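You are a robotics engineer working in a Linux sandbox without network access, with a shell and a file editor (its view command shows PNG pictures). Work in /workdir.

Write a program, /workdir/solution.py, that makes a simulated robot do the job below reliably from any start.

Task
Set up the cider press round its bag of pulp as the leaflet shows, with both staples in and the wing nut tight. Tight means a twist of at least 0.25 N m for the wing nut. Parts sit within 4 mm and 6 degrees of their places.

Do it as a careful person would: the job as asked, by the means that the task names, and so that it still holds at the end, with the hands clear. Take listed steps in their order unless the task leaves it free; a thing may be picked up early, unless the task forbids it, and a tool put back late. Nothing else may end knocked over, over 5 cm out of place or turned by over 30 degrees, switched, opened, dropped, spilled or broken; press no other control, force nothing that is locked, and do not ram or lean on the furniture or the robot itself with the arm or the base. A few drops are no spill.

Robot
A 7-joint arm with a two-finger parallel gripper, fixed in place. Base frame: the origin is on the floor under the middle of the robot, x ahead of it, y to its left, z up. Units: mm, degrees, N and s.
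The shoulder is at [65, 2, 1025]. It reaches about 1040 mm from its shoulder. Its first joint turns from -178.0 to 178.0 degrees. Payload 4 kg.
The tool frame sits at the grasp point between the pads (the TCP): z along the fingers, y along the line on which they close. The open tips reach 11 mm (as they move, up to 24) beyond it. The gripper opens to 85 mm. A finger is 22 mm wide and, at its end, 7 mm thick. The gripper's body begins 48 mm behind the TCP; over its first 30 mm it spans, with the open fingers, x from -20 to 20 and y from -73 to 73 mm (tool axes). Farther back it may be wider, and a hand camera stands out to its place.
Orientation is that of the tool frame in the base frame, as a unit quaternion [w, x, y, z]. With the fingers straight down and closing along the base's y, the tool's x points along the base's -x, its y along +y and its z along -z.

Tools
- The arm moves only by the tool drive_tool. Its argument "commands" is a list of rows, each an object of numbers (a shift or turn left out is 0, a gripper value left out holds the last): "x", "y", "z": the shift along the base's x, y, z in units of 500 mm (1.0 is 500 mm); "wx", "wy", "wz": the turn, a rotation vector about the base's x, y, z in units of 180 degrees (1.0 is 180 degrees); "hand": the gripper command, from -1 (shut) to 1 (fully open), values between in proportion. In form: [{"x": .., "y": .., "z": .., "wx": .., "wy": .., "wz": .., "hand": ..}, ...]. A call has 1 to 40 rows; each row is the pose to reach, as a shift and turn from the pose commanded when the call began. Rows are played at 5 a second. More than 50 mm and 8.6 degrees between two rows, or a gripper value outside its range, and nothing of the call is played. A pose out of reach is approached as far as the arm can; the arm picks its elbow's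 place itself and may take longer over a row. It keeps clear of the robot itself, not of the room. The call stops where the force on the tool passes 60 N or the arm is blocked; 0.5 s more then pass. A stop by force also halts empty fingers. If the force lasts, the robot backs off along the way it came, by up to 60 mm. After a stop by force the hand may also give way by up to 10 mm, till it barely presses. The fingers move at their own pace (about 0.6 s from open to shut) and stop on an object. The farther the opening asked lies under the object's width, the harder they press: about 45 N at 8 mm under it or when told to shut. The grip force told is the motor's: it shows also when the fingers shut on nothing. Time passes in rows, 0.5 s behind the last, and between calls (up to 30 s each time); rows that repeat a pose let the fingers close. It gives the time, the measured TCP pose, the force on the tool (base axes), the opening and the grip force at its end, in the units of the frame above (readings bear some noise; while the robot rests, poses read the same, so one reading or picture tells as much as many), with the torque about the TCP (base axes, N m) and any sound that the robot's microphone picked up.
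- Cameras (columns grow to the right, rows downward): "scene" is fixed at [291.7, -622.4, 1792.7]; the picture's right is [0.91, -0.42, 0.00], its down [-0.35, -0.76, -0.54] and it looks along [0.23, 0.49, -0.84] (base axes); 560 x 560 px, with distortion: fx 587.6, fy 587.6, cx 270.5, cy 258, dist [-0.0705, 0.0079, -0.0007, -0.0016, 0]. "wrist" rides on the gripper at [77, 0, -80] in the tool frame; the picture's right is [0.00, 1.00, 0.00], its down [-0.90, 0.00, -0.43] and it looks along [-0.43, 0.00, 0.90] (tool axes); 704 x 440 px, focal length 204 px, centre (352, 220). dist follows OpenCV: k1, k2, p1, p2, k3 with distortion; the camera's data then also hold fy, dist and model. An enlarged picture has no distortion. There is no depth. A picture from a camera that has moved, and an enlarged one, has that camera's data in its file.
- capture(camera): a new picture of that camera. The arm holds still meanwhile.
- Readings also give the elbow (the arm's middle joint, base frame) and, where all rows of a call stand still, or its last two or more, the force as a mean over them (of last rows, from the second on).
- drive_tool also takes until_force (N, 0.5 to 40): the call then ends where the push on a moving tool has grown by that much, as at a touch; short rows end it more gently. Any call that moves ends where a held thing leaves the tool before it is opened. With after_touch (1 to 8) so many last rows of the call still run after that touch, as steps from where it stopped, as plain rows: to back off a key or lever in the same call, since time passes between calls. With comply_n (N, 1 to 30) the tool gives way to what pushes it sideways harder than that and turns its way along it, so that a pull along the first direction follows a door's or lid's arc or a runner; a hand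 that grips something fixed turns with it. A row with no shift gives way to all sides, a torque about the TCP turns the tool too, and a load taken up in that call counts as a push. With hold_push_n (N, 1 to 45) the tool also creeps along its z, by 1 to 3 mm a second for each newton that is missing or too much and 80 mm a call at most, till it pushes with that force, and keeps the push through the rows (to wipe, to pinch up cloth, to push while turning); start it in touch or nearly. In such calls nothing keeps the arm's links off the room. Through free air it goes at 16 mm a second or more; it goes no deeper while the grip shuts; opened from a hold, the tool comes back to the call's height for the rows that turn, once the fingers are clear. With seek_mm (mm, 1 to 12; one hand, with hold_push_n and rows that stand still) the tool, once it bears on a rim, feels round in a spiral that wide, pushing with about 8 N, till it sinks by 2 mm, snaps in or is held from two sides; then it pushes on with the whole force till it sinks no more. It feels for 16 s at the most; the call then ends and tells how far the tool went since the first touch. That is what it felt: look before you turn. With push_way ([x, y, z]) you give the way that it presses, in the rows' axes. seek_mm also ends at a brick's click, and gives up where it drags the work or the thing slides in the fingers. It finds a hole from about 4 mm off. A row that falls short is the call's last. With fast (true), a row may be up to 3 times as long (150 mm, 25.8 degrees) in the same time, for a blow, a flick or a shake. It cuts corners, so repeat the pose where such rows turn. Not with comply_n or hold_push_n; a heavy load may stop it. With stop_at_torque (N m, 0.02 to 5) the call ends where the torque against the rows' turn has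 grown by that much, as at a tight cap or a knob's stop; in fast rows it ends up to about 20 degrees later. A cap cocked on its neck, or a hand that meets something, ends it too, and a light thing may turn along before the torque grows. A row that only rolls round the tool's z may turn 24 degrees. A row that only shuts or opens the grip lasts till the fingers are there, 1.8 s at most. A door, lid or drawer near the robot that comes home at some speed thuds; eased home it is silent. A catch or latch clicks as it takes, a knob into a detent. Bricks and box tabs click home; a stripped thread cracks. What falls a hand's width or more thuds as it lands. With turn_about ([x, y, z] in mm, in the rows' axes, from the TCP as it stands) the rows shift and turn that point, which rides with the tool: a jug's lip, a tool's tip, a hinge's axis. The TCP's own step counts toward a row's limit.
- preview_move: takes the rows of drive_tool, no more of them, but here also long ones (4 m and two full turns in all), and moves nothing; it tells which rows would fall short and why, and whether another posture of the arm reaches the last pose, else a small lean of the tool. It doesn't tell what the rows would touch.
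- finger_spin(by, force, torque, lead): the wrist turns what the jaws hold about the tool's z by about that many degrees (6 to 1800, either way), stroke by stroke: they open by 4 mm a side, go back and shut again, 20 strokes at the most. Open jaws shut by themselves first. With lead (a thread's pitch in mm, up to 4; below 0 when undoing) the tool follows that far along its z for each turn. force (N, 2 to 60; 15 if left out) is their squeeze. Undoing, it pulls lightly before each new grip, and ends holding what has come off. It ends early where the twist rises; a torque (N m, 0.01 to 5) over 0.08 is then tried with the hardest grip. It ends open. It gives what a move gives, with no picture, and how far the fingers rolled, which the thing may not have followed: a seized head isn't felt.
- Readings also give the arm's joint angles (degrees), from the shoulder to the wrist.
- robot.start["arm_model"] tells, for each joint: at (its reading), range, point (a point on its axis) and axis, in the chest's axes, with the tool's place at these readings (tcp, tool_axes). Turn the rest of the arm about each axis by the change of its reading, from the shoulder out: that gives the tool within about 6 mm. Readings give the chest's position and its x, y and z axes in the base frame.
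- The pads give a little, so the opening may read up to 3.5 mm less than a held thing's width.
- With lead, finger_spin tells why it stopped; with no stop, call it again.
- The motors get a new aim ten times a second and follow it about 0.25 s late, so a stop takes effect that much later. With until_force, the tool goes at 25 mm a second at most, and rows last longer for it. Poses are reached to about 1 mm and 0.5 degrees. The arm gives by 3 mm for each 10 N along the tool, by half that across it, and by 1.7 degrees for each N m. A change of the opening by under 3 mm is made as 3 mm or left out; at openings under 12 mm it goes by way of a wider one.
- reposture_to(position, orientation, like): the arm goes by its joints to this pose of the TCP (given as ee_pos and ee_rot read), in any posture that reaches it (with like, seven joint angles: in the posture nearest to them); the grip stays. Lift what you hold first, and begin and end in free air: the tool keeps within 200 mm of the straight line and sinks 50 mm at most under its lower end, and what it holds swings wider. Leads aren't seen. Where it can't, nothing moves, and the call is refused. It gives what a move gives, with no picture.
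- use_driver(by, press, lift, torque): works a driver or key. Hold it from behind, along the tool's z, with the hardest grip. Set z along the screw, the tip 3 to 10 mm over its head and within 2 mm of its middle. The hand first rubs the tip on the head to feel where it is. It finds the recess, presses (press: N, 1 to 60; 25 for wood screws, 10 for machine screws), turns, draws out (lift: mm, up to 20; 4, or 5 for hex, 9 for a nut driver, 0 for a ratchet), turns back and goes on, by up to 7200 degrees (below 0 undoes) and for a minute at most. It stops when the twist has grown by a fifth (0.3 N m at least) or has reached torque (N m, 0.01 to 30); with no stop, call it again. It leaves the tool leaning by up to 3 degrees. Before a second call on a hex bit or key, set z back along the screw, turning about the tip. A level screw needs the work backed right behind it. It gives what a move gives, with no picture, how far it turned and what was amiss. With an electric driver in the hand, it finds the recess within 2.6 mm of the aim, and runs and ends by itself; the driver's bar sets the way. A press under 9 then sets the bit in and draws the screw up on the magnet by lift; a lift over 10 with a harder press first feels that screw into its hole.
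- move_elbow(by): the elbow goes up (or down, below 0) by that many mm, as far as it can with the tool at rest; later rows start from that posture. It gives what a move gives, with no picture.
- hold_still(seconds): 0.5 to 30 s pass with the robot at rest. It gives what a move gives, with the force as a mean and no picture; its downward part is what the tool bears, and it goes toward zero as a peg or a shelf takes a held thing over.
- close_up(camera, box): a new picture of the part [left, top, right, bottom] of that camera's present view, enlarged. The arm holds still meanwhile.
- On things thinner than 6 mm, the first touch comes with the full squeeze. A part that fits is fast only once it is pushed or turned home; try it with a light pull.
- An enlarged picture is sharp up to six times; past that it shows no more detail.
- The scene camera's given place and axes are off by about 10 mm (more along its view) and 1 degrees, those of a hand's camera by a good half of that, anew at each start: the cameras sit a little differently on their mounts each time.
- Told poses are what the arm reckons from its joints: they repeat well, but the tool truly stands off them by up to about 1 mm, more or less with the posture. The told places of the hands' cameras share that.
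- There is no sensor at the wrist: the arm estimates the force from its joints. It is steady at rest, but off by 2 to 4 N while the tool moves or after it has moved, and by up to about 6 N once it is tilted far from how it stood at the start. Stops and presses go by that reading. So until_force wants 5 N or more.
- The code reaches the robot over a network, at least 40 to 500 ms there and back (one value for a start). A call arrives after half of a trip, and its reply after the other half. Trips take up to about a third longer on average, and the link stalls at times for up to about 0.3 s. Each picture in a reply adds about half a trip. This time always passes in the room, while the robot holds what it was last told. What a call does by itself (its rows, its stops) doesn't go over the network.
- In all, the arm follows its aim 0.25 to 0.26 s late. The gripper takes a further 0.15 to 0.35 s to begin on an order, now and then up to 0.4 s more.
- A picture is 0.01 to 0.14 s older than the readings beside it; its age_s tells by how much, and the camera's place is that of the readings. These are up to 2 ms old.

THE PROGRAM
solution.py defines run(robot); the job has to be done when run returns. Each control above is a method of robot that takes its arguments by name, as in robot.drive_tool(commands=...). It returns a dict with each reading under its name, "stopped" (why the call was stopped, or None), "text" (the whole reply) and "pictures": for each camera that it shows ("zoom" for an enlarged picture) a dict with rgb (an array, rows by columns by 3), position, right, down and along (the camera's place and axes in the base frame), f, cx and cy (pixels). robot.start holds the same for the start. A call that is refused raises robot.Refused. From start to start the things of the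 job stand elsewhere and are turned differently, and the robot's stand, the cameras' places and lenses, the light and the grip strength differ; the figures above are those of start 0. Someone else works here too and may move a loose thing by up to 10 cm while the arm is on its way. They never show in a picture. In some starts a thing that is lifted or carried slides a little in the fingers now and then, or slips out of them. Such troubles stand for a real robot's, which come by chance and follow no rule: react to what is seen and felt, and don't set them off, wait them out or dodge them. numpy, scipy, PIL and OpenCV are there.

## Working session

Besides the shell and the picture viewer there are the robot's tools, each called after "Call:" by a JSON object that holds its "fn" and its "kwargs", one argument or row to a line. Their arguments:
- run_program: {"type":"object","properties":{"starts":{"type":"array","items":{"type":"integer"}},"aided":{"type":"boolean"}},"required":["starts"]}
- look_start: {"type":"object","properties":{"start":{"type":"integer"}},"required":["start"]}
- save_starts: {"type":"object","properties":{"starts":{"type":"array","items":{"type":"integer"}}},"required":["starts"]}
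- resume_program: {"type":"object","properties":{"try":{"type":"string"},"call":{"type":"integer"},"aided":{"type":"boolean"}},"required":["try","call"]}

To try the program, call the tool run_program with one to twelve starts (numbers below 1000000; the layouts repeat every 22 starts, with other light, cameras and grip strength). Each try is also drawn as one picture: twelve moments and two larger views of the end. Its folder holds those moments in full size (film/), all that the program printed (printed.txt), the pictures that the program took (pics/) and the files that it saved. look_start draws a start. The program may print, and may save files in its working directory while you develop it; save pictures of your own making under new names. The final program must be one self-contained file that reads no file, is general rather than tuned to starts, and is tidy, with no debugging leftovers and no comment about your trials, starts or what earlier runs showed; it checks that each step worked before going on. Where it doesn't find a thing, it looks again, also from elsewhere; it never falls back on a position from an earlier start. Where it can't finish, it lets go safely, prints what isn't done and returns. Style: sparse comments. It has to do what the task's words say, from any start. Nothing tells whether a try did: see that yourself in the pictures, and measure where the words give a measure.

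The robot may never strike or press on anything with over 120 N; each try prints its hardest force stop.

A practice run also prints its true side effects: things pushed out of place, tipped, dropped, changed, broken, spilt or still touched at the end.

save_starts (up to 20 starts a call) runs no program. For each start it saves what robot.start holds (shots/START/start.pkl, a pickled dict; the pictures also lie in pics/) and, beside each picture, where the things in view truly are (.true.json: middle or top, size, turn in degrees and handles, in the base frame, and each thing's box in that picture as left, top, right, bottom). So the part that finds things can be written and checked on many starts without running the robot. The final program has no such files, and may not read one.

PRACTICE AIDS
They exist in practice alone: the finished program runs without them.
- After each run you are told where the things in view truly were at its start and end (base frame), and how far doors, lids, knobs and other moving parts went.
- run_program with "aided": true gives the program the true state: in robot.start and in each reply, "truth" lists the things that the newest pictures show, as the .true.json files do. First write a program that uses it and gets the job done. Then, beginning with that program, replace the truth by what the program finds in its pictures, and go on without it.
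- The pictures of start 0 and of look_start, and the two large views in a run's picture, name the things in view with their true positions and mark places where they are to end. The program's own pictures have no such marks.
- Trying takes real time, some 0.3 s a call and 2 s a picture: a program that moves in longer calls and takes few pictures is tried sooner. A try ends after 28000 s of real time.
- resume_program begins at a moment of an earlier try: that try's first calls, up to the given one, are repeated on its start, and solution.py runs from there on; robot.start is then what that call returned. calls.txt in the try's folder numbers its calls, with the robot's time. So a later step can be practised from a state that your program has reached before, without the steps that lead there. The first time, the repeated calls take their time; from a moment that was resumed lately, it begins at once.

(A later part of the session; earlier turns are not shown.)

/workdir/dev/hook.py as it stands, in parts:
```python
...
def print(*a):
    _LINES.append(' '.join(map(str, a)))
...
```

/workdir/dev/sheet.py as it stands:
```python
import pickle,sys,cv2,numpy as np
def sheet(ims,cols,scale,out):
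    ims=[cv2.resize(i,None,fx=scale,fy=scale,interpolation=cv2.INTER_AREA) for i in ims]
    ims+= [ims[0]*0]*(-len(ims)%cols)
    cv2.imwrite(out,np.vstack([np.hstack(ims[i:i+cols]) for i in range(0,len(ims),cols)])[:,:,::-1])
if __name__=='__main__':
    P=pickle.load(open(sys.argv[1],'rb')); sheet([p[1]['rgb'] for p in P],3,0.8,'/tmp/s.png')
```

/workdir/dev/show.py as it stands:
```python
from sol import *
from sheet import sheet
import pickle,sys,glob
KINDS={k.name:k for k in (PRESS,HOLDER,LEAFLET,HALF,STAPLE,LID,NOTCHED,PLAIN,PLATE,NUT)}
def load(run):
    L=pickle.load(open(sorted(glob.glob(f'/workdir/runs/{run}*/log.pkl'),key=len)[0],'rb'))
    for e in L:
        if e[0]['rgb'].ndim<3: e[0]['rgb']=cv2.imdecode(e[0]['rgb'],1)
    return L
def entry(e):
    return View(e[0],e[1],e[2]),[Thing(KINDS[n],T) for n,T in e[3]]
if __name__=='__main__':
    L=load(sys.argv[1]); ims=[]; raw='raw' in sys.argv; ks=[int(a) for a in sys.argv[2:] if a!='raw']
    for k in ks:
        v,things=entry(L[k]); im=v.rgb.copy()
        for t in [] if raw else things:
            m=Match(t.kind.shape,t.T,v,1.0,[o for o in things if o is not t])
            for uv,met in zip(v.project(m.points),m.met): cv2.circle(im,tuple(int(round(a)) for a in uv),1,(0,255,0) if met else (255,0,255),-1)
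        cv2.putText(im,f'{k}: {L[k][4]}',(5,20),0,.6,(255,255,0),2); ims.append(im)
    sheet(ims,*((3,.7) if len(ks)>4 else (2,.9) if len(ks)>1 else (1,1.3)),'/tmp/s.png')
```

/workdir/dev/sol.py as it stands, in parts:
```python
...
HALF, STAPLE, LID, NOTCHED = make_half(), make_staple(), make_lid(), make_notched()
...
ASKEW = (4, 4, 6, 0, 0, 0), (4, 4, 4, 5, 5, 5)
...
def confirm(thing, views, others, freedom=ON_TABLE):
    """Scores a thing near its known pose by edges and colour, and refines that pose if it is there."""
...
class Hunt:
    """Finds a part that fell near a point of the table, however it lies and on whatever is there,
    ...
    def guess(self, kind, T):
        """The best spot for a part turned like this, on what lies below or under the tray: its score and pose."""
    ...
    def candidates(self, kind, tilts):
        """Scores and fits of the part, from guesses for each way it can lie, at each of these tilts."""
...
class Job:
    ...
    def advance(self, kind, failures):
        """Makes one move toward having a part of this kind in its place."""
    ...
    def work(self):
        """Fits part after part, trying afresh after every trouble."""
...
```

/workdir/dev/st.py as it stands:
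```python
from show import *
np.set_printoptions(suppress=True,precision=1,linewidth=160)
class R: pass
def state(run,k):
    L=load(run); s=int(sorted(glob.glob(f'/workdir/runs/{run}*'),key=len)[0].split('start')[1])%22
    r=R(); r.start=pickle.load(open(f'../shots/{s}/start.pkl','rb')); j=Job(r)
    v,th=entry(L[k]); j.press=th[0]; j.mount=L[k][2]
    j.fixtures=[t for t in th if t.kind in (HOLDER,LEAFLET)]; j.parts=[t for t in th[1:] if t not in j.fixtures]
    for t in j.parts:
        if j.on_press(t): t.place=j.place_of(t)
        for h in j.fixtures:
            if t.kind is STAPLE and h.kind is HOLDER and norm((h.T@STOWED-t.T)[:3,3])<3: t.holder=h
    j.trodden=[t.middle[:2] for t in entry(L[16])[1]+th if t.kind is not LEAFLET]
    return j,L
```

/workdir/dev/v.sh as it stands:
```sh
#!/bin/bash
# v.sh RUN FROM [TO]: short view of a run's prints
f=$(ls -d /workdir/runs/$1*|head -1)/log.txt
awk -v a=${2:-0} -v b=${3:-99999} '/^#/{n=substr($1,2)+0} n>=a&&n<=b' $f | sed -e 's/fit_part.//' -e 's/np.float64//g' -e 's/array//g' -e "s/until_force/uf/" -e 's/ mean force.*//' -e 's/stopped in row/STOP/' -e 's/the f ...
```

View /tmp/s.png

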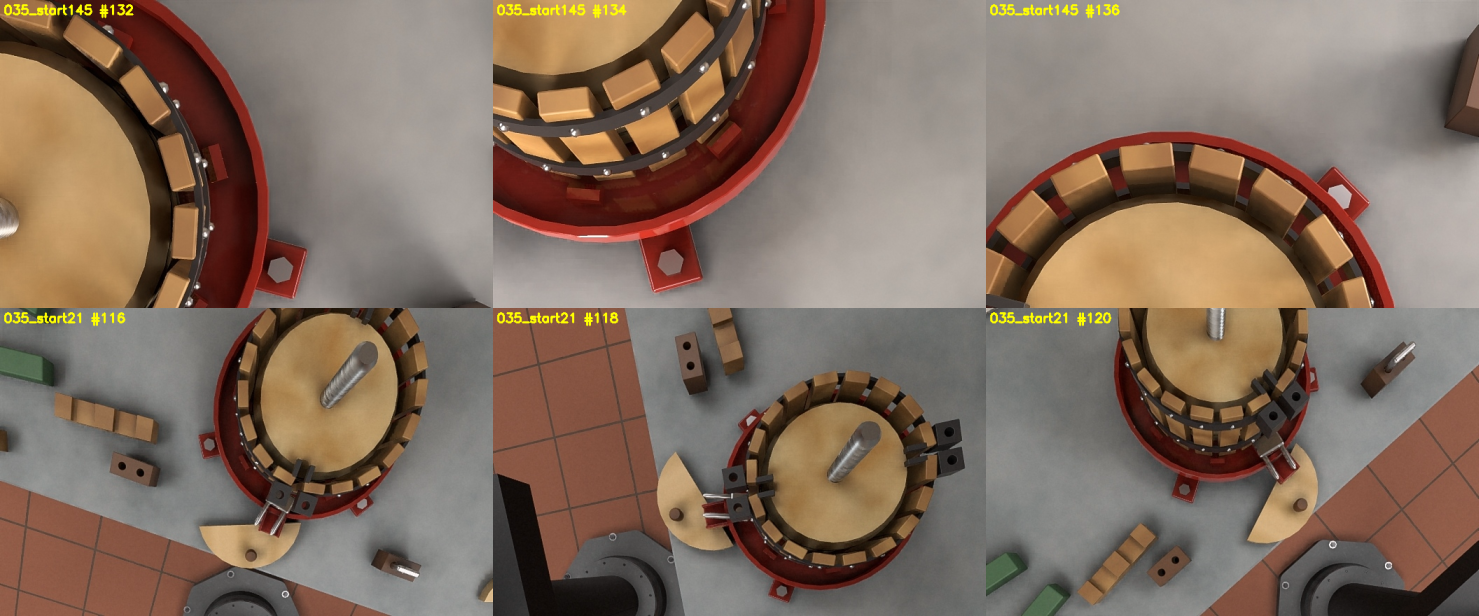

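```bash
cd /workdir/dev; cat > st.sh <<'EOF'
#!/bin/bash
awk -v a=${2:-0} -v b=${3:-9999} '/^#/{n=substr($1,2)+0} n>=a&&n<=b&&/^(!!|   hunt|   plan staple)/{print n, $0} n>=a&&n<=b&&/^#.*(nudge\/ease|set_aside\/ease|set_aside\/lower|grasp n4)/{print}' /workdir/runs/$1/log.txt | grep -v "held thing left\|cost inf" | sed -e 's/!! TROUBLE the /! /' -e 's/array//g' -e 's/  */ /g' -e 's/\[ /[/g' -e 's/\.0\b//g' -e 's/\. / /g' -e 's/\.\]/]/g' -e 's/ F\[.* gap/ gap/' -e 's/ gf .*//' -e 's/work.advance.//' | awk '/plan staple/{last=$0; next} {if(last)print last; last=""; print}' | cut -c1-${W:-175}
EOF
chmod +x st.sh; ./st.sh 035_start14 60 560
```

```text
60 plan staple [408 224.5 771.4] cost 1.43 (([0 , 0 , 29.3]), 26, ([32.8, 414.1, 804.5, 0 , -0.1, -77.9]), ([57.1, 442.2, 902.8, 0.1, -0.1, 77.9])) 0.2s
#66 t159 take/grasp n4 p[153.7 479.6 805.6] gap 8.1
69 !! INJECT staple at [-90 35 214]
69 ! staple left the fingers
77 hunt staple 0.34 [385 514 872] lie 0; 0.33 [376 519 895] lie 0; 0.32 [370 489 888] lie 0 2s TRUE [([408, 224, 772], -45, 0), ([-18, 624, 744], 108, 90)]
77 hunt staple 0.48 [390 521 865] lie 0; 0.47 [376 513 895] lie 0; 0.45 [376 509 904] lie 0 7s TRUE [([408, 224, 772], -45, 0), ([-18, 624, 744], 108, 90)]
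108 hunt staple 0.35 [399 491 891] lie 0; 0.34 [438 448 864] lie 1; 0.34 [350 507 870] lie 1 2s TRUE [([408, 224, 772], -45, 0), ([-18, 624, 744], 108, 90)]
108 hunt staple 0.35 [368 494 890] lie 0; 0.35 [400 492 891] lie 0; 0.35 [372 509 856] lie 1 7s TRUE [([408, 224, 772], -45, 0), ([-18, 624, 744], 108, 90)]
138 hunt staple 0.43 [241 549 769] lie 0; 0.34 [371 510 866] lie 1; 0.33 [312 505 762] lie 0 3s TRUE [([408, 224, 772], -45, 0), ([-18, 624, 744], 108, 90)]
138 hunt staple 0.41 [387 593 768] lie 0; 0.38 [371 508 873] lie 1; 0.33 [381 511 854] lie 1 9s TRUE [([408, 224, 772], -45, 0), ([-18, 624, 744], 108, 90)]
169 hunt staple 0.40 [306 520 796] lie 0; 0.38 [235 551 768] lie 0; 0.37 [295 473 876] lie 0 2s TRUE [([408, 224, 772], -45, 0), ([-18, 624, 744], 108, 90)]
169 hunt staple 0.42 [315 501 888] lie 0; 0.39 [92 507 766] lie 0; 0.39 [92 507 766] lie 0 7s TRUE [([408, 224, 772], -45, 0), ([-18, 624, 744], 108, 90)]
197 plan staple [230.8 553.9 767 ] cost 1.09 (([-1.2, 0 , 30.4]), 26, ([73.3, 583.1, 800.8, -6.1, 5.2, 44.3]), ([53.5, 619.2, 904.1, 3.3, -0.6, 81.5])) 0.2s
#204 t506 take/grasp n4 p[230.7 559.7 801 ] gap 0
204 ! fingers did not close on the staple
213 hunt staple 0.41 [346 519 848] lie 0; 0.41 [104 495 769] lie 0; 0.38 [316 499 871] lie 1 2s TRUE [([408, 224, 772], -45, 0), ([-18, 624, 744], 108, 90)]
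213 hunt staple 0.43 [331 512 844] lie 0; 0.39 [350 509 859] lie 1; 0.38 [343 510 877] lie 1 8s TRUE [([408, 224, 772], -45, 0), ([-18, 624, 744], 108, 90)]
241 plan staple [153.4 478.6 771.8] cost 4.00 (([0 , 0 , 31.4]), 50, ([78.9, 487.5, 807 , 0.1, -0 , -34.1]), ([57.1, 442.2, 904.8, 0.1, -0 , -12.1])) 0.2s
243 ! staple is not where it was
251 hunt staple 0.50 [253 524 765] lie 0; 0.47 [242 548 762] lie 0; 0.37 [347 534 762] lie 0 3s TRUE [([408, 224, 772], -45, 0), ([-18, 624, 744], 108, 90)]
251 hunt staple 0.50 [241 547 774] lie 0; 0.47 [244 541 765] lie 0; 0.44 [241 551 769] lie 0 7s TRUE [([408, 224, 772], -45, 0), ([-18, 624, 744], 108, 90)]
282 hunt staple 0.36 [394 336 747] lie 1; 0.31 [435 470 874] lie 1; 0.23 [428 385 761] lie 0 2s TRUE [([408, 224, 772], -45, 0), ([-18, 624, 744], 108, 90)]
282 hunt staple 0.39 [304 486 888] lie 0; 0.38 [426 464 890] lie 0; 0.38 [426 464 890] lie 0 7s TRUE [([408, 224, 772], -45, 0), ([-18, 624, 744], 108, 90)]
312 hunt staple 0.42 [226 577 765] lie 0; 0.33 [378 573 766] lie 0; 0.27 [379 571 766] lie 0 2s TRUE [([408, 224, 772], -45, 0), ([-18, 624, 744], 108, 90)]
312 hunt staple 0.38 [226 566 768] lie 0; 0.34 [380 606 765] lie 1; 0.25 [378 559 781] lie 1 7s TRUE [([408, 224, 772], -45, 0), ([-18, 624, 744], 108, 90)]
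346 hunt staple 0.40 [280 426 900] lie 0; 0.33 [286 397 763] lie 0; 0.32 [269 442 877] lie 1 2s TRUE [([408, 224, 772], -45, 0), ([-18, 624, 744], 108, 90)]
346 hunt staple 0.40 [282 427 877] lie 1; 0.37 [285 422 879] lie 1; 0.30 [276 426 880] lie 1 7s TRUE [([408, 224, 772], -45, 0), ([-18, 624, 744], 108, 90)]
376 hunt staple 0.37 [443 450 875] lie 1; 0.36 [435 405 856] lie 0; 0.35 [402 598 763] lie 0 2s TRUE [([408, 224, 772], -45, 0), ([-18, 624, 744], 108, 90)]
376 hunt staple 0.36 [432 391 877] lie 1; 0.36 [453 465 793] lie 0; 0.36 [443 390 801] lie 0 7s TRUE [([408, 224, 772], -45, 0), ([-18, 624, 744], 108, 90)]
408 hunt staple 0.30 [377 559 787] lie 1; 0.03 [371 585 757] lie 1; 0.00 [355 561 751] lie 1 2s TRUE [([408, 224, 772], -45, 0), ([-18, 624, 744], 108, 90)]
408 hunt staple 0.33 [377 539 781] lie 0; 0.32 [383 587 762] lie 0; 0.28 [375 565 781] lie 1 7s TRUE [([408, 224, 772], -45, 0), ([-18, 624, 744], 108, 90)]
427 ! staple is not seen on the press
434 hunt staple 0.38 [462 414 781] lie 0; 0.36 [319 389 887] lie 0; 0.35 [367 498 862] lie 0 2s TRUE [([408, 224, 772], -45, 0), ([-18, 624, 744], 108, 90)]
434 hunt staple 0.39 [392 580 771] lie 0; 0.39 [463 417 798] lie 0; 0.38 [464 421 795] lie 0 7s TRUE [([408, 224, 772], -45, 0), ([-18, 624, 744], 108, 90)]
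465 hunt staple 0.39 [339 537 793] lie 0; 0.38 [241 545 766] lie 0; 0.22 [366 559 764] lie 0 3s TRUE [([408, 224, 772], -45, 0), ([-18, 624, 744], 108, 90)]
465 hunt staple 0.42 [228 578 771] lie 0; 0.37 [224 584 774] lie 0; 0.36 [374 570 768] lie 0 9s TRUE [([408, 224, 772], -45, 0), ([-18, 624, 744], 108, 90)]
493 plan staple [377.6 569.8 762.4] cost 5.98 (([-5.4, 0 , 29.6]), 26, ([60.8, 661.2, 795 , 1 , 8 , -2.7]), ([54.1, 620.2, 903.3, -16.3, 2.5, -99.1])) 0.1s
#499 t1233 take/grasp n4 p[408.3 224.5 807 ] gap 31.9
509 plan staple [377.6 569.8 762.4] cost 2.98 (([-5.4, 0 , 29.6]), 26, ([60.8, 661.2, 795 , 1 , 8 , -2.7]), ([54.1, 620.2, 903.3, -16.3, 2.5, -99.1])) 0.1s
#516 t1264 take/grasp n4 p[386.5 574.4 795 ] gap 0
516 ! fingers did not close on the staple
524 hunt staple 0.38 [381 565 770] lie 0; 0.33 [374 510 869] lie 1; 0.31 [399 499 875] lie 1 2s TRUE [([301, 373, 870], -44, 0), ([-18, 624, 744], 108, 90)]
524 hunt staple 0.39 [247 541 768] lie 0; 0.38 [310 518 796] lie 0; 0.34 [371 510 871] lie 1 8s TRUE [([301, 373, 870], -44, 0), ([-18, 624, 744], 108, 90)]
556 hunt staple 0.40 [565 276 768] lie 0; 0.36 [352 491 889] lie 0; 0.36 [369 494 889] lie 0 2s TRUE [([301, 373, 870], -44, 0), ([-18, 624, 744], 108, 90)]
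556 hunt staple 0.41 [358 499 862] lie 0; 0.37 [352 509 862] lie 1; 0.35 [377 491 888] lie 0 7s TRUE [([301, 373, 870], -44, 0), ([-18, 624, 744], 108, 90)]
```

```bash
cd /workdir/dev; W=140 ./v.sh 035_start14 170 204 | grep "fit staple\|grasp"; grep "^#20[0-4] pic\|^#19[89] pic\|^#24[1-3] pic" /workdir/runs/035_start14/log.txt
```

```text
 fit staple 0.41 moved [2.9 -3.9 -5.5] [1.3 -0.9 0.2] at [318.2 497. 882.1] yaw -171.2 tilt 38.3
 fit staple 0.56 moved [2.8 -4.2 -7.1] [-0.8 1. -0. ] at [309.1 515.4 789.1] yaw 31.3 tilt 3.4
 fit staple 0.46 moved [-4.5 -3.6 -7.6] [-0.1 0.9 -0.9] at [87.2 503. 758.2] yaw -46.4 tilt 31.1
 fit staple 0.53 moved [-4.1 3.3 -0.9] [1.4 0.5 -0.8] at [230.8 553.9 767. ] yaw 117.4 tilt 11.3
#199 pic87 work/advance/take/grasp
 fit staple 0.56 moved [0.4 0.7 0. ] [-0.1 0.1 -1.4] at [231.2 554.6 767. ] yaw 116.1 tilt 11.3
#200 t498 work/advance/take/grasp/go/go n2 p[223.4 567.7 870.6] F[-0.4 0.3 -1.8] M[-0.14, -0.04, -0.24] gap 26.0 gf 0.1 q[66 54 -27 59 27 79
#201 t502 work/advance/take/grasp/ease n15 {'uf': 10} p[228.1 560.6 800.9] F[-1.4 1. 2.8] M[-0.04, -0.12, -0.1] gap 26.0 gf 0.0 q[64 58 -27 
#202 pic88 work/advance/take/grasp
 fit staple 0.47 moved [1.9 -0.3 -0. ] [-0.1 -0.1 1.7] at [233.2 554.3 767. ] yaw 117.8 tilt 11.5
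#203 t504 work/advance/take/grasp/ease n2 {'uf': 10} p[230.7 559.7 801.1] F[-1.8 1.1 -0.1] M[-0.18, -0.22, -0.15] gap 26.0 gf 0.0 q[64 58 -2
#204 t506 work/advance/take/grasp n4 p[230.7 559.7 801. ] F[-1.5 1.1 -0.6] M[-0.2, -0.19, -0.15] gap 0.0 gf 25.2 q[64 58 -28 65 31 70 24] 
#199 pic87 work/advance/take/grasp
#202 pic88 work/advance/take/grasp
#241 pic103 d_lost/hunt/examine/look_round/look_down
#243 pic104 work/advance/take/grasp
```

```bash
cd /workdir/dev; python3 show.py 035_start14 87 88
```

```text
(no output)
```

View /tmp/s.png

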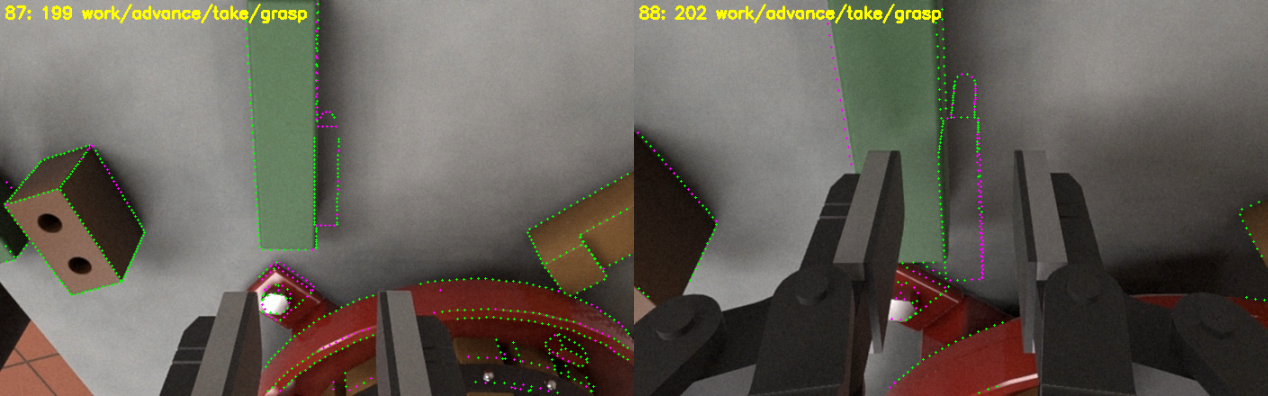

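```bash
cd /workdir/dev; cat > ds.py <<'EOF'
import sys,os,re,ast
from st import *
part=int(sys.argv[1]); out=[]
runs=[d.split('/')[-2] for d in sorted(glob.glob('/workdir/runs/0*/log.txt'),reverse=True) if 'hunt staple' in open(d).read() and os.path.exists(d.replace('.txt','.pkl'))]
for run in runs[part::2]:
    lines=open(f'/workdir/runs/{run}/log.txt').read().split('\n')
    L=None; pics=[]; cands=None; nfalse=0
    for i,l in enumerate(lines):
        if m:=re.match(r'#\d+ pic(\d+) (.*)',l): pics.append((int(m.group(1)),m.group(2)))
        if l.startswith('   hunt staple'):
            tr=re.search(r'TRUE (.*)',l); truth=ast.literal_eval(tr.group(1)) if tr else []
            wide=[p for p,_ in pics[-3:]]; cands=None; since=len(pics)
        elif l.startswith('   hunt'): since=None
        elif l.startswith('   fit staple') and 'since' in dir() and since and len(pics)-since>=3 and (len(pics)-since)%3==0 and all('hunt' in w for _,w in pics[since:]) and lines[i-1].startswith('#') and truth:
            if not re.search('examine',pics[-1][1]) and len(pics)-since>12: continue
            ls=[x for x in lines[i:i+2] if x.startswith('   fit staple')]
            l=ls[0] if 'examine' in pics[-1][1] else ls[-1]
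            m=re.search(r'fit staple (\S+) moved \[(.*?)\] \[.*?\] at \[(.*?)\]',l)
            mid=np.array(m.group(3).split(),float); guess=mid-np.array(m.group(2).split(),float)
            d=min(norm(mid-np.array(c)) for c,_,_ in truth)
            if d>9 and (float(m.group(1))<0.42 or nfalse>=8): continue
            L=L or load(run)
            if cands is None:
                th=entry(L[wide[-1]])[1]; views=[entry(L[k])[0] for k in wide]
            th=entry(L[wide[-1]])[1]
            h=Hunt(views,np.append(guess[:2],th[0].T[2,3]),th) if 0 else None
            Hunt.REACH=6
            h=Hunt(views,np.append(guess[:2],th[0].T[2,3]),th)
            cs=h.candidates(STAPLE,[(0,0,0),(25,0,0),(-25,0,0),(0,25,0),(0,-25,0)])
            cs=[t for q,t in sorted(cs,key=lambda c:-c[0]) if norm(t.middle-guess)<15][:2]
            if not cs: continue
            close=[entry(L[p])[0] for p,_ in pics[-3:]]
            q,t=max(((confirm(t,close,th,ASKEW),t) for t in cs),key=lambda o:o[0])
            d=min(norm(t.middle-np.array(c)) for c,_,_ in truth); nfalse+=d>9
            out.append(dict(run=run,pics=[p for p,_ in pics[-3:]],wide=wide,T=t.T,d=d,q=q)); print(run,pics[-1][0],round(q,2),round(d),flush=True)
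            pickle.dump(out,open(f'/tmp/ds{part}.pkl','wb'))
EOF
(OMP_NUM_THREADS=1 timeout 560 python3 ds.py 0 > /tmp/ds0.txt 2>&1 & OMP_NUM_THREADS=1 timeout 560 python3 ds.py 1 > /tmp/ds1.txt 2>&1; wait); wc -l /tmp/ds?.txt; tail -3 /tmp/ds0.txt /tmp/ds1.txt; cat /tmp/ds?.txt | awk '$4<=6{printf "%s ",$3}'; echo; cat /tmp/ds?.txt | awk '$4>6{printf "%s(%s) ",$3,$4}'
```

```text
  47 /tmp/ds0.txt
  67 /tmp/ds1.txt
 114 total
0.64 0.76 0.62 0.75 0.73 0.7 0.76 0.64 0.76 0.66 0.79 0.68 0.65 0.66 0.72 0.71 0.76 0.73 0.7 0.73 0.73 0.74 0.67 0.7 0.72 0.68 0.67 0.66 0.74 0.74 0.66 0.74 0.69 0.74 0.72 0.62 0.7 0.58 0.69 0.66 0.68 0.73 0.57 0.72 0.7 0.74 0.7 0.61 0.67 0.7 0.69 0.7 0.72 0.67 0.7 0.67 0.64 0.66 0.58 
0.45(152) 0.44(28) 0.45(153) 0.39(172) 0.47(171) 0.41(149) 0.36(311) 0.41(293) 0.4(307) 0.43(305) 0.47(292) 0.43(301) 0.45(303) 0.49(268) 0.65(8) 0.38(19) 0.76(9) 0.7(7) 0.47(290) 0.6(9) 0.44(18) 0.46(164) 0.4(162) 0.39(173) 0.45(163) 0.42(169) 0.32(337) 0.46(174) 0.2(284) 0.4(384) 0.4(170) 0.6(340) 0.43(168) 0.29(286) 0.29(159) 0.37(182) 0.35(208) 0.36(239) 0.33(286) 0.38(273) 0.76(8) 0.47(32) 0.3(12) 0.48(16) 0.46(33) 0.3(176) 0.37(162) 0.35(161) 0.49(45) 0.39(64) 0.38(283) 0.39(18) 0.69(7) 0.49(513) 0.44(509) tail: option used in invalid context -- 3
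```

```bash
cd /workdir; ls; md5sum final_v2.py solution.py; wc -l src/*; grep -n "def " src/*.py | head -200
```

```text
dev
final_v1.py
final_v2.py
pics
runs
shots
solution.py
src
src_bak2
src_bak3
src_bak4
src_bak5
src_bak6
src_bak7
src_bak8
start0
f1b01315ab8502515b1a1d1b14813989  final_v2.py
583fb0f45ff1d4f947d3ab18d70915e3  solution.py
  192 src/a_geo.py
  200 src/b_parts.py
  442 src/c_see.py
  190 src/d_arm.py
  865 src/e_job.py
 1889 total
src/a_geo.py:19:def unit(v):
src/a_geo.py:24:def wrap(angle, period=360.0):
src/a_geo.py:28:def rotation(vector):
src/a_geo.py:32:def rotvec(R):
src/a_geo.py:36:def frame(R, p):
src/a_geo.py:42:def pose(x=0.0, y=0.0, z=0.0, yaw=0.0):
src/a_geo.py:46:def apply(T, points):
src/a_geo.py:50:def shifted(T, shift):
src/a_geo.py:54:def turned(T, vector, about=None):
src/a_geo.py:60:def yaw_of(T):
src/a_geo.py:64:def angle_between(a, b):
src/a_geo.py:68:def prism(outline, z0, z1, top=None):
src/a_geo.py:73:def box(x0, x1, y0, y1, z0, z1):
src/a_geo.py:77:def arc(r, angles, x=0.0, y=0.0):
src/a_geo.py:81:def drum(r, z0, z1, x=0.0, y=0.0, n=32, top=None):
src/a_geo.py:86:def band(r0, r1, z0, z1, angles):
src/a_geo.py:91:def round_about(solids, *yaws):
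src/a_geo.py:95:def face_normals(solid):
src/a_geo.py:105:def surface_points(solids, step):
src/a_geo.py:121:    def __init__(self, solids, marks=(), step=3.0):
src/a_geo.py:133:    def skin(self):
src/a_geo.py:137:    def edges(self):
src/a_geo.py:159:    def distance(self, points):
src/a_geo.py:165:    def field(self):
src/a_geo.py:171:    def least_distance(self, points, limit):
src/a_geo.py:178:    def hides(self, points, eye, grow=-0.3):
src/a_geo.py:185:    def visible_edges(self, eye):
src/b_parts.py:8:def spread(points, count):
src/b_parts.py:23:    def __init__(self, name, shape, colours, period=360, grips=(), places=(), entry=15, aside=(0, 0), tipped=(),
src/b_parts.py:34:    def bottom(self, T):
src/b_parts.py:37:    def grounded(self, T, height):
src/b_parts.py:41:def level(angle):
src/b_parts.py:45:def make_press():
src/b_parts.py:61:def make_half():
src/b_parts.py:76:def make_staple():
src/b_parts.py:87:def make_lid():
src/b_parts.py:96:def make_notched():
src/b_parts.py:105:def make_plain():
src/b_parts.py:112:def make_plate():
src/b_parts.py:119:def make_nut():
src/b_parts.py:128:def make_holder():
src/b_parts.py:133:def make_leaflet():
src/b_parts.py:144:def fingertip(gap):
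src/b_parts.py:150:def pad_shape(gap):
src/b_parts.py:157:def hand_shape(gap, wrist=True):
src/b_parts.py:158:    def link(outline, half_width):
src/b_parts.py:161:    def pivots(*places):
src/b_parts.py:176:    def __init__(self, kind, T, holder=None):
src/b_parts.py:179:    def bounds(self, margin):
src/b_parts.py:184:    def middle(self):
src/b_parts.py:188:    def lie(self):
src/b_parts.py:192:    def rest_axes(self):
src/b_parts.py:197:    def laid_flat(self, height):
src/c_see.py:17:def ramp(x, zero, one):
src/c_see.py:24:    def __init__(self, picture, gap, mount):
src/c_see.py:35:    def eye(self):
src/c_see.py:38:    def project(self, points):
src/c_see.py:42:    def holds(self, uv, margin=3):
src/c_see.py:45:    def shows(self, thing, others=None):
src/c_see.py:51:    def blocked(self, points, things):
src/c_see.py:61:    def open_area(self, things):
src/c_see.py:71:    def colours(self):
src/c_see.py:89:    def slopes(self, uv, across, steps):
src/c_see.py:103:    def __init__(self, shape, T, view, reach, others=None):
src/c_see.py:134:    def jacobian(self, about, axes):
src/c_see.py:138:def nudged(T, step, about, axes):
src/c_see.py:142:def sweep(thing, views, others, spans, axes):
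src/c_see.py:157:def fit(thing, views, others=(), freedom=ON_TABLE, axes=np.eye(3)):
src/c_see.py:177:def drift(things, view, others):
src/c_see.py:189:def agreement(thing, views, others=()):
src/c_see.py:194:def colour_share(thing, views, others=()):
src/c_see.py:204:def confirm(thing, views, others, freedom=ON_TABLE):
src/c_see.py:213:def fit_held(thing, view):
src/c_see.py:231:def face_press(press, view):
src/c_see.py:247:def find_pads(view):
src/c_see.py:258:def calibrate(press, sights, mount):
src/c_see.py:288:    def __init__(self, views, patch, limits, known):
src/c_see.py:294:    def cover(self, things):
src/c_see.py:298:    def layer(self, colour, height):
src/c_see.py:314:    def guesses(self, kind, count):
src/c_see.py:341:    def best(self, kind, tries=20, freedom=ON_TABLE):
src/c_see.py:358:    def __init__(self, views, centre, known):
src/c_see.py:368:    def way_of(self, match):
src/c_see.py:371:    def strange_edges(self, view):
src/c_see.py:389:    def guess(self, kind, T):
src/c_see.py:411:    def settle(self, thing):
src/c_see.py:417:    def candidates(self, kind, tilts):
src/c_see.py:435:def gap_between(points, T, things, limit=30.0):
src/d_arm.py:23:    def __init__(self, robot):
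src/d_arm.py:34:    def note(self, reply):
src/d_arm.py:40:    def call(self, control, **arguments):
src/d_arm.py:46:    def bearing(self, point):
src/d_arm.py:50:    def polar(self, T):
src/d_arm.py:56:    def from_polar(self, azimuth, radius, z, sideways=0.0, inward=0.0, twist=0.0):
src/d_arm.py:60:    def wrist(self, T):
src/d_arm.py:63:    def posture(self, T, most_twist=165):
src/d_arm.py:80:    def forearm(self, T):
src/d_arm.py:89:    def pulled_in(self, T, limit=np.inf):
src/d_arm.py:97:    def viewpoint(self, centre, distance, sideways=0.0, inward=0.0, twist=0.0):
src/d_arm.py:102:    def leg(self, A, B, step, turn):
src/d_arm.py:108:        def at(s):
src/d_arm.py:117:    def play(self, poses, gap=None, **options):
src/d_arm.py:130:    def move(self, *goals, step=42.0, turn=7.8, **options):
src/d_arm.py:137:    def go(self, *goals, **options):
src/d_arm.py:143:    def fingers(self, gap):
src/d_arm.py:148:    def twist(self):
src/d_arm.py:152:    def contortion(self):
src/d_arm.py:157:    def raise_elbow(self):
src/d_arm.py:162:    def reposture(self, T):
src/d_arm.py:167:    def resting_torque(self):
src/d_arm.py:174:    def look(self, mount, points=None):
src/e_job.py:11:    def __init__(self, T, width, cost, family):
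src/e_job.py:15:def grips_of(thing):
src/e_job.py:35:def crowding(gap, wanted):
src/e_job.py:39:def room_for_forearm(arm, poses, things):
src/e_job.py:43:def room_for_hand(arm, T, opening, things, shifts):
src/e_job.py:50:def off_table(T, gap, table):
src/e_job.py:54:def room_to_let_go(arm, T, width, others, table):
src/e_job.py:61:def leaning(kind, goal, grip, limit, table):
src/e_job.py:72:def strain(arm, T):
src/e_job.py:82:def cost_of_taking(arm, thing, grip, others, table):
src/e_job.py:98:def plan(arm, thing, grips, goals, others, table, faults):
src/e_job.py:127:def way_out(thing, others):
src/e_job.py:129:    def room(shift, heights):
src/e_job.py:150:    def __init__(self, robot):
src/e_job.py:158:    def table(self):
src/e_job.py:161:    def look(self, points=None):
src/e_job.py:164:    def others(self, *but):
src/e_job.py:167:    def placed(self, kind):
src/e_job.py:170:    def loose(self, kind=None):
src/e_job.py:173:    def to_do(self):
src/e_job.py:176:    def missing(self):
src/e_job.py:181:    def empty_holders(self):
src/e_job.py:184:    def lies_flat(self, thing):
src/e_job.py:187:    def inland(self, point):
src/e_job.py:192:    def on_press(self, thing):
src/e_job.py:195:    def on_spindle(self, thing):
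src/e_job.py:201:    def find_press(self):
src/e_job.py:214:    def calibrate(self):
src/e_job.py:239:    def look_down(self, spot, distance, size, sideways=0, twist=0):
src/e_job.py:246:    def look_round(self, point, size, height=None):
src/e_job.py:252:    def take_stock(self, views, patch, limits):
src/e_job.py:271:    def survey(self, aside=0):
src/e_job.py:278:    def find_holders(self):
src/e_job.py:293:    def hunt(self, kind, point, likely):
src/e_job.py:314:    def examine(self, guess):
src/e_job.py:324:    def find_lost(self):
src/e_job.py:347:    def drift(self, view):
src/e_job.py:350:    def refit(self, thing, views, shift):
src/e_job.py:361:    def place_of(self, thing):
src/e_job.py:372:    def check_press(self, views, newcomer):
src/e_job.py:388:    def lose(self, thing):
src/e_job.py:394:    def aloft(self, T):
src/e_job.py:402:    def go(self, *goals, **options):
src/e_job.py:408:    def travel(self, goal, **options):
src/e_job.py:413:    def unwind(self, goal, limit):
src/e_job.py:425:    def clear_height(self, T, margin):
src/e_job.py:439:    def carry(self, goal):
src/e_job.py:450:    def ease(self, *goals, force=8, step=6):
src/e_job.py:458:    def check_hold(self):
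src/e_job.py:468:    def plan(self, thing, goals, square=False):
src/e_job.py:472:    def goals(self, kind):
src/e_job.py:478:    def rests(self, thing, lie, count=5):
src/e_job.py:500:    def next_move(self, thing):
src/e_job.py:509:    def relay(self, thing):
src/e_job.py:520:    def choose(self, kind):
src/e_job.py:539:    def nudge(self, thing):
src/e_job.py:571:    def grasp(self, thing, grip):
src/e_job.py:589:    def take(self, thing, grip):
src/e_job.py:609:    def inspect_hold(self, points=()):
src/e_job.py:619:    def seat(self, kind, goal):
src/e_job.py:631:    def bring(self, goal):
src/e_job.py:651:    def lower(self, goal):
src/e_job.py:662:    def hook_in(self, seat, goal):
src/e_job.py:676:    def set_in_place(self, goal):
src/e_job.py:692:    def set_aside(self, rest):
src/e_job.py:719:    def release(self, way=UP):
src/e_job.py:727:    def fit_nut(self, goal):
src/e_job.py:736:    def screw_down(self, seat):
src/e_job.py:759:    def regrip_nut(self):
src/e_job.py:768:    def tighten(self, torque):
src/e_job.py:780:    def back_off(self):
src/e_job.py:794:    def put_down(self):
src/e_job.py:803:    def advance(self, kind, failures):
src/e_job.py:822:    def work(self):
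src/e_job.py:839:    def withdraw(self):
src/e_job.py:845:    def let_go(self):
src/e_job.py:850:    def rise(self):
src/e_job.py:854:def run(robot):
```

```bash
cd /workdir; cp final_v2.py solution.py; sed -n 145,392p src/e_job.py; diff -r src src_bak8
```

```text
TIGHT = 0.55  # N m over the reading of a nut that runs freely
STOWED = pose(z=36)


class Job:
    def __init__(self, robot):
        self.robot, self.arm = robot, Arm(robot)
        self.mount, self.press = np.eye(4), None
        self.fixtures, self.parts, self.trodden, self.vanished = [], [], [], {}
        self.held = self.grip = self.origin = self.goal = self.lost = None
        self.repairs, self.faults = 0, collections.Counter()

    @property
    def table(self):
        return self.press.T[2, 3]

    def look(self, points=None):
        return self.arm.look(self.mount, points)

    def others(self, *but):
        return [t for t in [self.press, *self.fixtures, *self.parts] if t not in but]

    def placed(self, kind):
        return [t for t in self.parts if t.kind is kind and t.place is not None]

    def loose(self, kind=None):
        return [t for t in self.parts if t.place is None and kind in (None, t.kind)]

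    def to_do(self):
        return [kind for k, kind in enumerate(STEPS) if STEPS[:k + 1].count(kind) > len(self.placed(kind))]

    def missing(self):
        known = [t.kind for t in self.parts + self.fixtures]
        kinds = HALF, LEAFLET, LID, NOTCHED, PLAIN, PLATE, NUT
        return [kind for kind in kinds for _ in range((STEPS.count(kind) or 1) - known.count(kind))]

    def empty_holders(self):
        return [t for t in self.fixtures if t.kind is HOLDER and all(part.holder is not t for part in self.parts)]

    def lies_flat(self, thing):
        return abs(thing.laid_flat(self.table) - thing.T).max() < 0.5 and thing.rest_axes()[..., 2].max() > 0.9995

    def inland(self, point):
        """How far a point lies inside the part of the table on which things have been seen to stand."""
        hull = cv2.convexHull(np.float32([*self.trodden, self.press.T[:2, 3]]))
        return cv2.pointPolygonTest(hull, point[:2].tolist(), True)

    def on_press(self, thing):
        return norm((thing.middle - self.press.middle)[:2]) < 125

    def on_spindle(self, thing):
        own = inv(self.press.T) @ thing.T
        return thing.kind is NUT and norm(own[:2, 3]) < 6 and own[2, 3] < SPINDLE_TOP - 3 and own[2, 2] > 0.98

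    # ---- finding things

    def find_press(self):
        arm, scene = self.arm, self.robot.start['pictures']['scene']
        eye, along = np.array(scene['position']), np.array(scene['along'])
        ahead = arm.bearing(eye + along * (TABLE - eye[2]) / along[2])[0]
        for azimuth in np.clip(ahead + np.array([0, 45, -45, 90, -90, 135, -135]), -160, 160):
            arm.reposture(arm.from_polar(azimuth, 500, TABLE + 380, 0, -15))
            search = Search([self.look()], pose(*arm.shoulder[:2], TABLE, azimuth), (280, 760, -330, 330), [])
            score, self.press = search.best(PRESS, tries=5, freedom=UNCALIBRATED)
            if score > 0.15 and self.calibrate():
                return
        self.press = None
        raise Trouble('the press was not found')

    def calibrate(self):
        arm, press, sights, close_ups = self.arm, self.press, [], []
        for sideways, twist in ((20, 100), (-20, -100), (0, 0)):
            arm.go(arm.viewpoint(press.T[:3, 3] + 60 * UP, 340, sideways, 0, twist))
            view = self.look(apply(press.T, [*drum(150, 0, 40).reshape(-1, 3), 235 * UP]))
            own = Search([view], press.T, (-30, 30, -30, 30), []).best(PRESS, tries=3, freedom=UNCALIBRATED)[1]
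            if own is None:
                return False
            face_press(own, view)
            sights.append((view, own))
            if twist:
                close_ups.append(self.look(apply(arm.T, box(-14, 14, -58, 58, -30, 16).reshape(-1, 3))))
        press.T = pose(*own.T[:3, 3], yaw_of(own.T))
        self.mount = calibrate(press, sights, self.mount)
        for view, own in sights:
            own.T = press.T
            fit(own, [view], (), UNCALIBRATED)
        for view in close_ups:
            view.T = view.told @ self.mount
            score, pads = find_pads(view)
            if score > 0.6:
                sights.append((view, pads))
        self.mount = calibrate(press, sights, self.mount)
        return min(agreement(press, [view]) for view, _ in sights[:3]) > 0.45

    def look_down(self, spot, distance, size, sideways=0, twist=0):
        lean = np.interp(self.arm.bearing(spot)[1], (230, 380, 540, 760), (14, -6, -6, -24))
        self.travel(self.arm.viewpoint(spot, distance, sideways, lean, twist))
        deep, wide = size
        cross = [[-deep, 0, 0], [deep, 0, 0], [0, wide, 0], [0, -wide, 0]]
        return self.look(apply(pose(*spot, self.arm.bearing(spot)[0]), cross))

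    def look_round(self, point, size, height=None):
        """Yields views of the table round this point, from one side after another."""
        spot = np.append(point[:2], height or self.table + 60 * (norm((point - self.press.middle)[:2]) < 150))
        for sideways, twist in ((0, 0), (20, 60), (-20, -60)):
            yield self.look_down(spot, 400, size, sideways, twist)

    def take_stock(self, views, patch, limits):
        """Forgets standing parts that these views show to be gone, and searches them for what is missing."""
        for thing in [t for t in self.loose() if t.lie == 0 and self.lies_flat(t)]:
            showing = [v for v in views if v.shows(thing, self.others(thing))]
            if showing and confirm(thing, showing, self.others(thing)) < FOUND:
                self.parts.remove(thing)
                self.vanished[thing.kind] = thing
        search = Search(views, patch, limits, self.others())
        for kind in self.missing():
            if self.lost and kind is self.lost.kind:
                continue
            score, thing = search.best(kind)
            shoved = thing and kind in self.vanished and norm(thing.middle - self.vanished[kind].middle) < 40
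            if score > (0.3 if shoved else FOUND):
                self.vanished.pop(kind, None)
                (self.fixtures if kind is LEAFLET else self.parts).append(thing)
                self.trodden.append(thing.middle[:2])
                search.cover([thing])

    def survey(self, aside=0):
        azimuth, radius = self.arm.bearing(self.press.T[:3, 3])
        patch = pose(*self.arm.shoulder[:2], self.table, azimuth)
        views = [self.look_down(apply(patch, (radius + out) * level(turn + aside)), 440, (200, 290))
                 for turn, out in ((36, -10), (0, -30), (-36, -10), (-38, 220), (-12, 220), (12, 220), (38, 220))]
        self.take_stock(views, patch, (100, 980, -780, 780))

    def find_holders(self):
        """The staples stand in their holders, to either side in front of the press."""
        for side in (1, -1):
            spot, views = self.press.T @ pose(-118, side * 180), []
            if any(t.kind is HOLDER and side * apply(inv(self.press.T), t.middle)[1] > 0 for t in self.fixtures):
                continue
            for view, far in zip(self.look_round(spot[:3, 3], (140, 170)), (40, 80, 140)):
                views.append(view)
                score, holder = Search(views, spot, (-far, far, -far, far), self.others()).best(HOLDER)
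                if score > FOUND + 0.13 / len(views):
                    self.fixtures.append(holder)
                    self.parts.append(Thing(STAPLE, holder.T @ STOWED, holder))
                    self.trodden.append(holder.middle[:2])
                    break

    def hunt(self, kind, point, likely):
        """The lost part, if it is seen near this point and a closer look bears that out; and the views."""
        views, tried = list(self.look_round(point, (160, 190))), []
        patch, limits = pose(*point[:2], self.table), (-170, 170, -170, 170)
        self.take_stock(views, patch, limits)
        things = [Thing(kind, T) for T in likely if norm((T[:3, 3] - point)[:2]) < 220]
        found = [(confirm(t, views, self.others(), ON_SPINDLE if kind is NUT else ON_PRESS), t) for t in things]
        if kind is not STAPLE:
            found.append(Search(views, patch, limits, self.others()).best(kind))
        hunt = Hunt(views, patch[:3, 3], self.others())
        for tilts in ([(0, 0, 0)], [(25, 0, 0), (-25, 0, 0), (0, 25, 0), (0, -25, 0)]):
            found = sorted(found + hunt.candidates(kind, tilts), key=lambda f: -f[0])
            if found[0][0] > 0.58:
                break
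        best = FOUND + 0.06, None
        for score, thing in found:
            if score > 0.3 and best[0] < 0.6 and len(tried) < 4 and all(norm(thing.middle - other) > 10 for other in tried):
                tried.append(thing.middle)
                best = max(best, self.examine(thing), key=lambda b: b[0])
        return best[1], views

    def examine(self, guess):
        """Looks closely at where a part seems to lie: the score, and the part as it does lie."""
        kind, others = guess.kind, self.others()
        close = list(self.look_round(guess.middle, [kind.shape.radius + 30] * 2, guess.middle[2]))
        options = [Thing(kind, guess.T @ twin) for twin in kind.alike]
        score, thing = max(((confirm(t, close, others, ASKEW), t) for t in options), key=lambda o: o[0])
        flat = Thing(kind, thing.laid_flat(self.table))
        flat_score = 0 if kind is STAPLE and thing.lie == 0 else confirm(flat, close, others)
        return max(score, flat_score), flat if flat_score > score - 0.1 else thing

    def find_lost(self):
        """Looks for the part that fell or was moved, first where it was last, then round about."""
        kind, point = self.lost.kind, self.lost.middle
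        holders = self.empty_holders() if kind is STAPLE else []
        likely = [shifted(goal, 7 * (kind is NUT) * UP) for goal in self.goals(kind)
                  if yaw_of(goal) >= 0 or kind.period == 360]
        around = sorted((point + 190 * level(angle) for angle in range(0, 360, 60)), key=lambda p: -self.inland(p))
        for spot in [point, *(p for p in around if self.inland(p) > -130 and self.arm.bearing(p)[1] > 260)]:
            thing, views = self.hunt(kind, spot, likely + [holder.T @ STOWED for holder in holders])
            if thing:
                break
        self.lost = None
        if not thing:
            raise (DeadEnd if kind is STAPLE else Trouble)(f'the {kind.name} is lost')
        self.parts.append(thing)
        for holder in holders:
            if norm((holder.T @ STOWED - thing.T)[:3, 3] / [7, 7, 26]) < 1 and thing.T[2, 2] > 0.97:
                thing.T, thing.holder = holder.T @ STOWED, holder
        if (norm((point - self.press.middle)[:2]) < 200 or self.on_press(thing)) and not self.on_spindle(thing):
            self.check_press(views, thing)

    # ---- checking the press

    def drift(self, view):
        return drift([self.press, *self.placed(HALF)], view, self.others())

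    def refit(self, thing, views, shift):
        """Measures a part on the press in views that show the press shifted by this much: score and part as seen."""
        best, others = (0, thing), self.others(thing)
        freedoms = [END_ON] if thing.kind is STAPLE else [ON_PRESS, ASKEW, ((0, 0, 8, 24, 24, 0), ASKEW[1])][:len(views)]
        for freedom in freedoms:
            seen = Thing(thing.kind, shifted(thing.T, shift))
            score = fit(seen, views, others, freedom)
            if score > best[0] + 0.03:
                best = score, Thing(thing.kind, shifted(seen.T, -shift))
        return best

    def place_of(self, thing):
        """Which of its kind's places the thing is seen in, if any; the nut counts only once it is felt tight."""
        kind, slack = thing.kind, 0.25 * min(self.repairs, 4)
        for k, place in enumerate(kind.places if kind is not NUT else ()):
            own = inv(self.press.T @ place) @ thing.T
            off = apply(own, kind.shape.middle) - kind.shape.middle
            askew = abs(wrap(yaw_of(own), kind.period)) if kind.period else 0
            turn = max(angle_between(own[:3, 2], UP), askew)
            if norm(off[:2]) < 2.6 + slack and -9 < off[2] < 3 + slack and turn < 4.5 + slack:
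                return k

    def check_press(self, views, newcomer):
        """Measures the parts that lie open on the press anew; what one view leaves in doubt is settled from three sides."""
        shift = np.mean([self.drift(view) for view in views], axis=0)
        for thing in [t for t in self.parts if t is newcomer or t.place is not None and t.kind in (NOTCHED, PLAIN)]:
            showing = [v for v in views if thing is newcomer or v.shows(thing, self.others(thing))]
            if not showing or not self.on_press(thing):
                continue
            score, seen = self.refit(thing, showing, shift)
            if len(views) == 1 and (score < (0.42 if thing.kind is STAPLE else 0.55) or self.place_of(seen) is None):
                return self.check_press(list(self.look_round(self.press.middle, (130, 130), self.table + 150)), newcomer)
            if score < 0.4:
                self.lose(thing)
                raise Trouble(f'the {thing.kind.name} is not seen on the press')
            thing.T, thing.place = seen.T, self.place_of(seen)
            self.repairs += thing.place is None

    def lose(self, thing):
        self.parts.remove(thing)
        self.lost = thing

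    # ---- moving
diff -r src/b_parts.py src_bak8/b_parts.py
82d81
<     grips += [((0, y, 15), (1, 0, 0), 32, 9) for y in (8, -8)]
84c83
<                 [pose(x, 0, BASKET_TOP, 90) for x in (-90, 90)], entry=38, tipped=[(90, 0, 0)], righting=60)
---
>                 [pose(x, 0, BASKET_TOP, 90) for x in (-90, 90)], entry=38, tipped=[(90, 0, 0)])
diff -r src/e_job.py src_bak8/e_job.py
495,496c495
<         lean = kind.righting if lie == 0 or kind is STAPLE else 0
<         rests = [(spot @ pose(yaw=yaw) @ kind.rests[lie], cost - apart[0][0], lean)
---
>         rests = [(spot @ pose(yaw=yaw) @ kind.rests[lie], cost - apart[0][0], 0 if lie else kind.righting)
```

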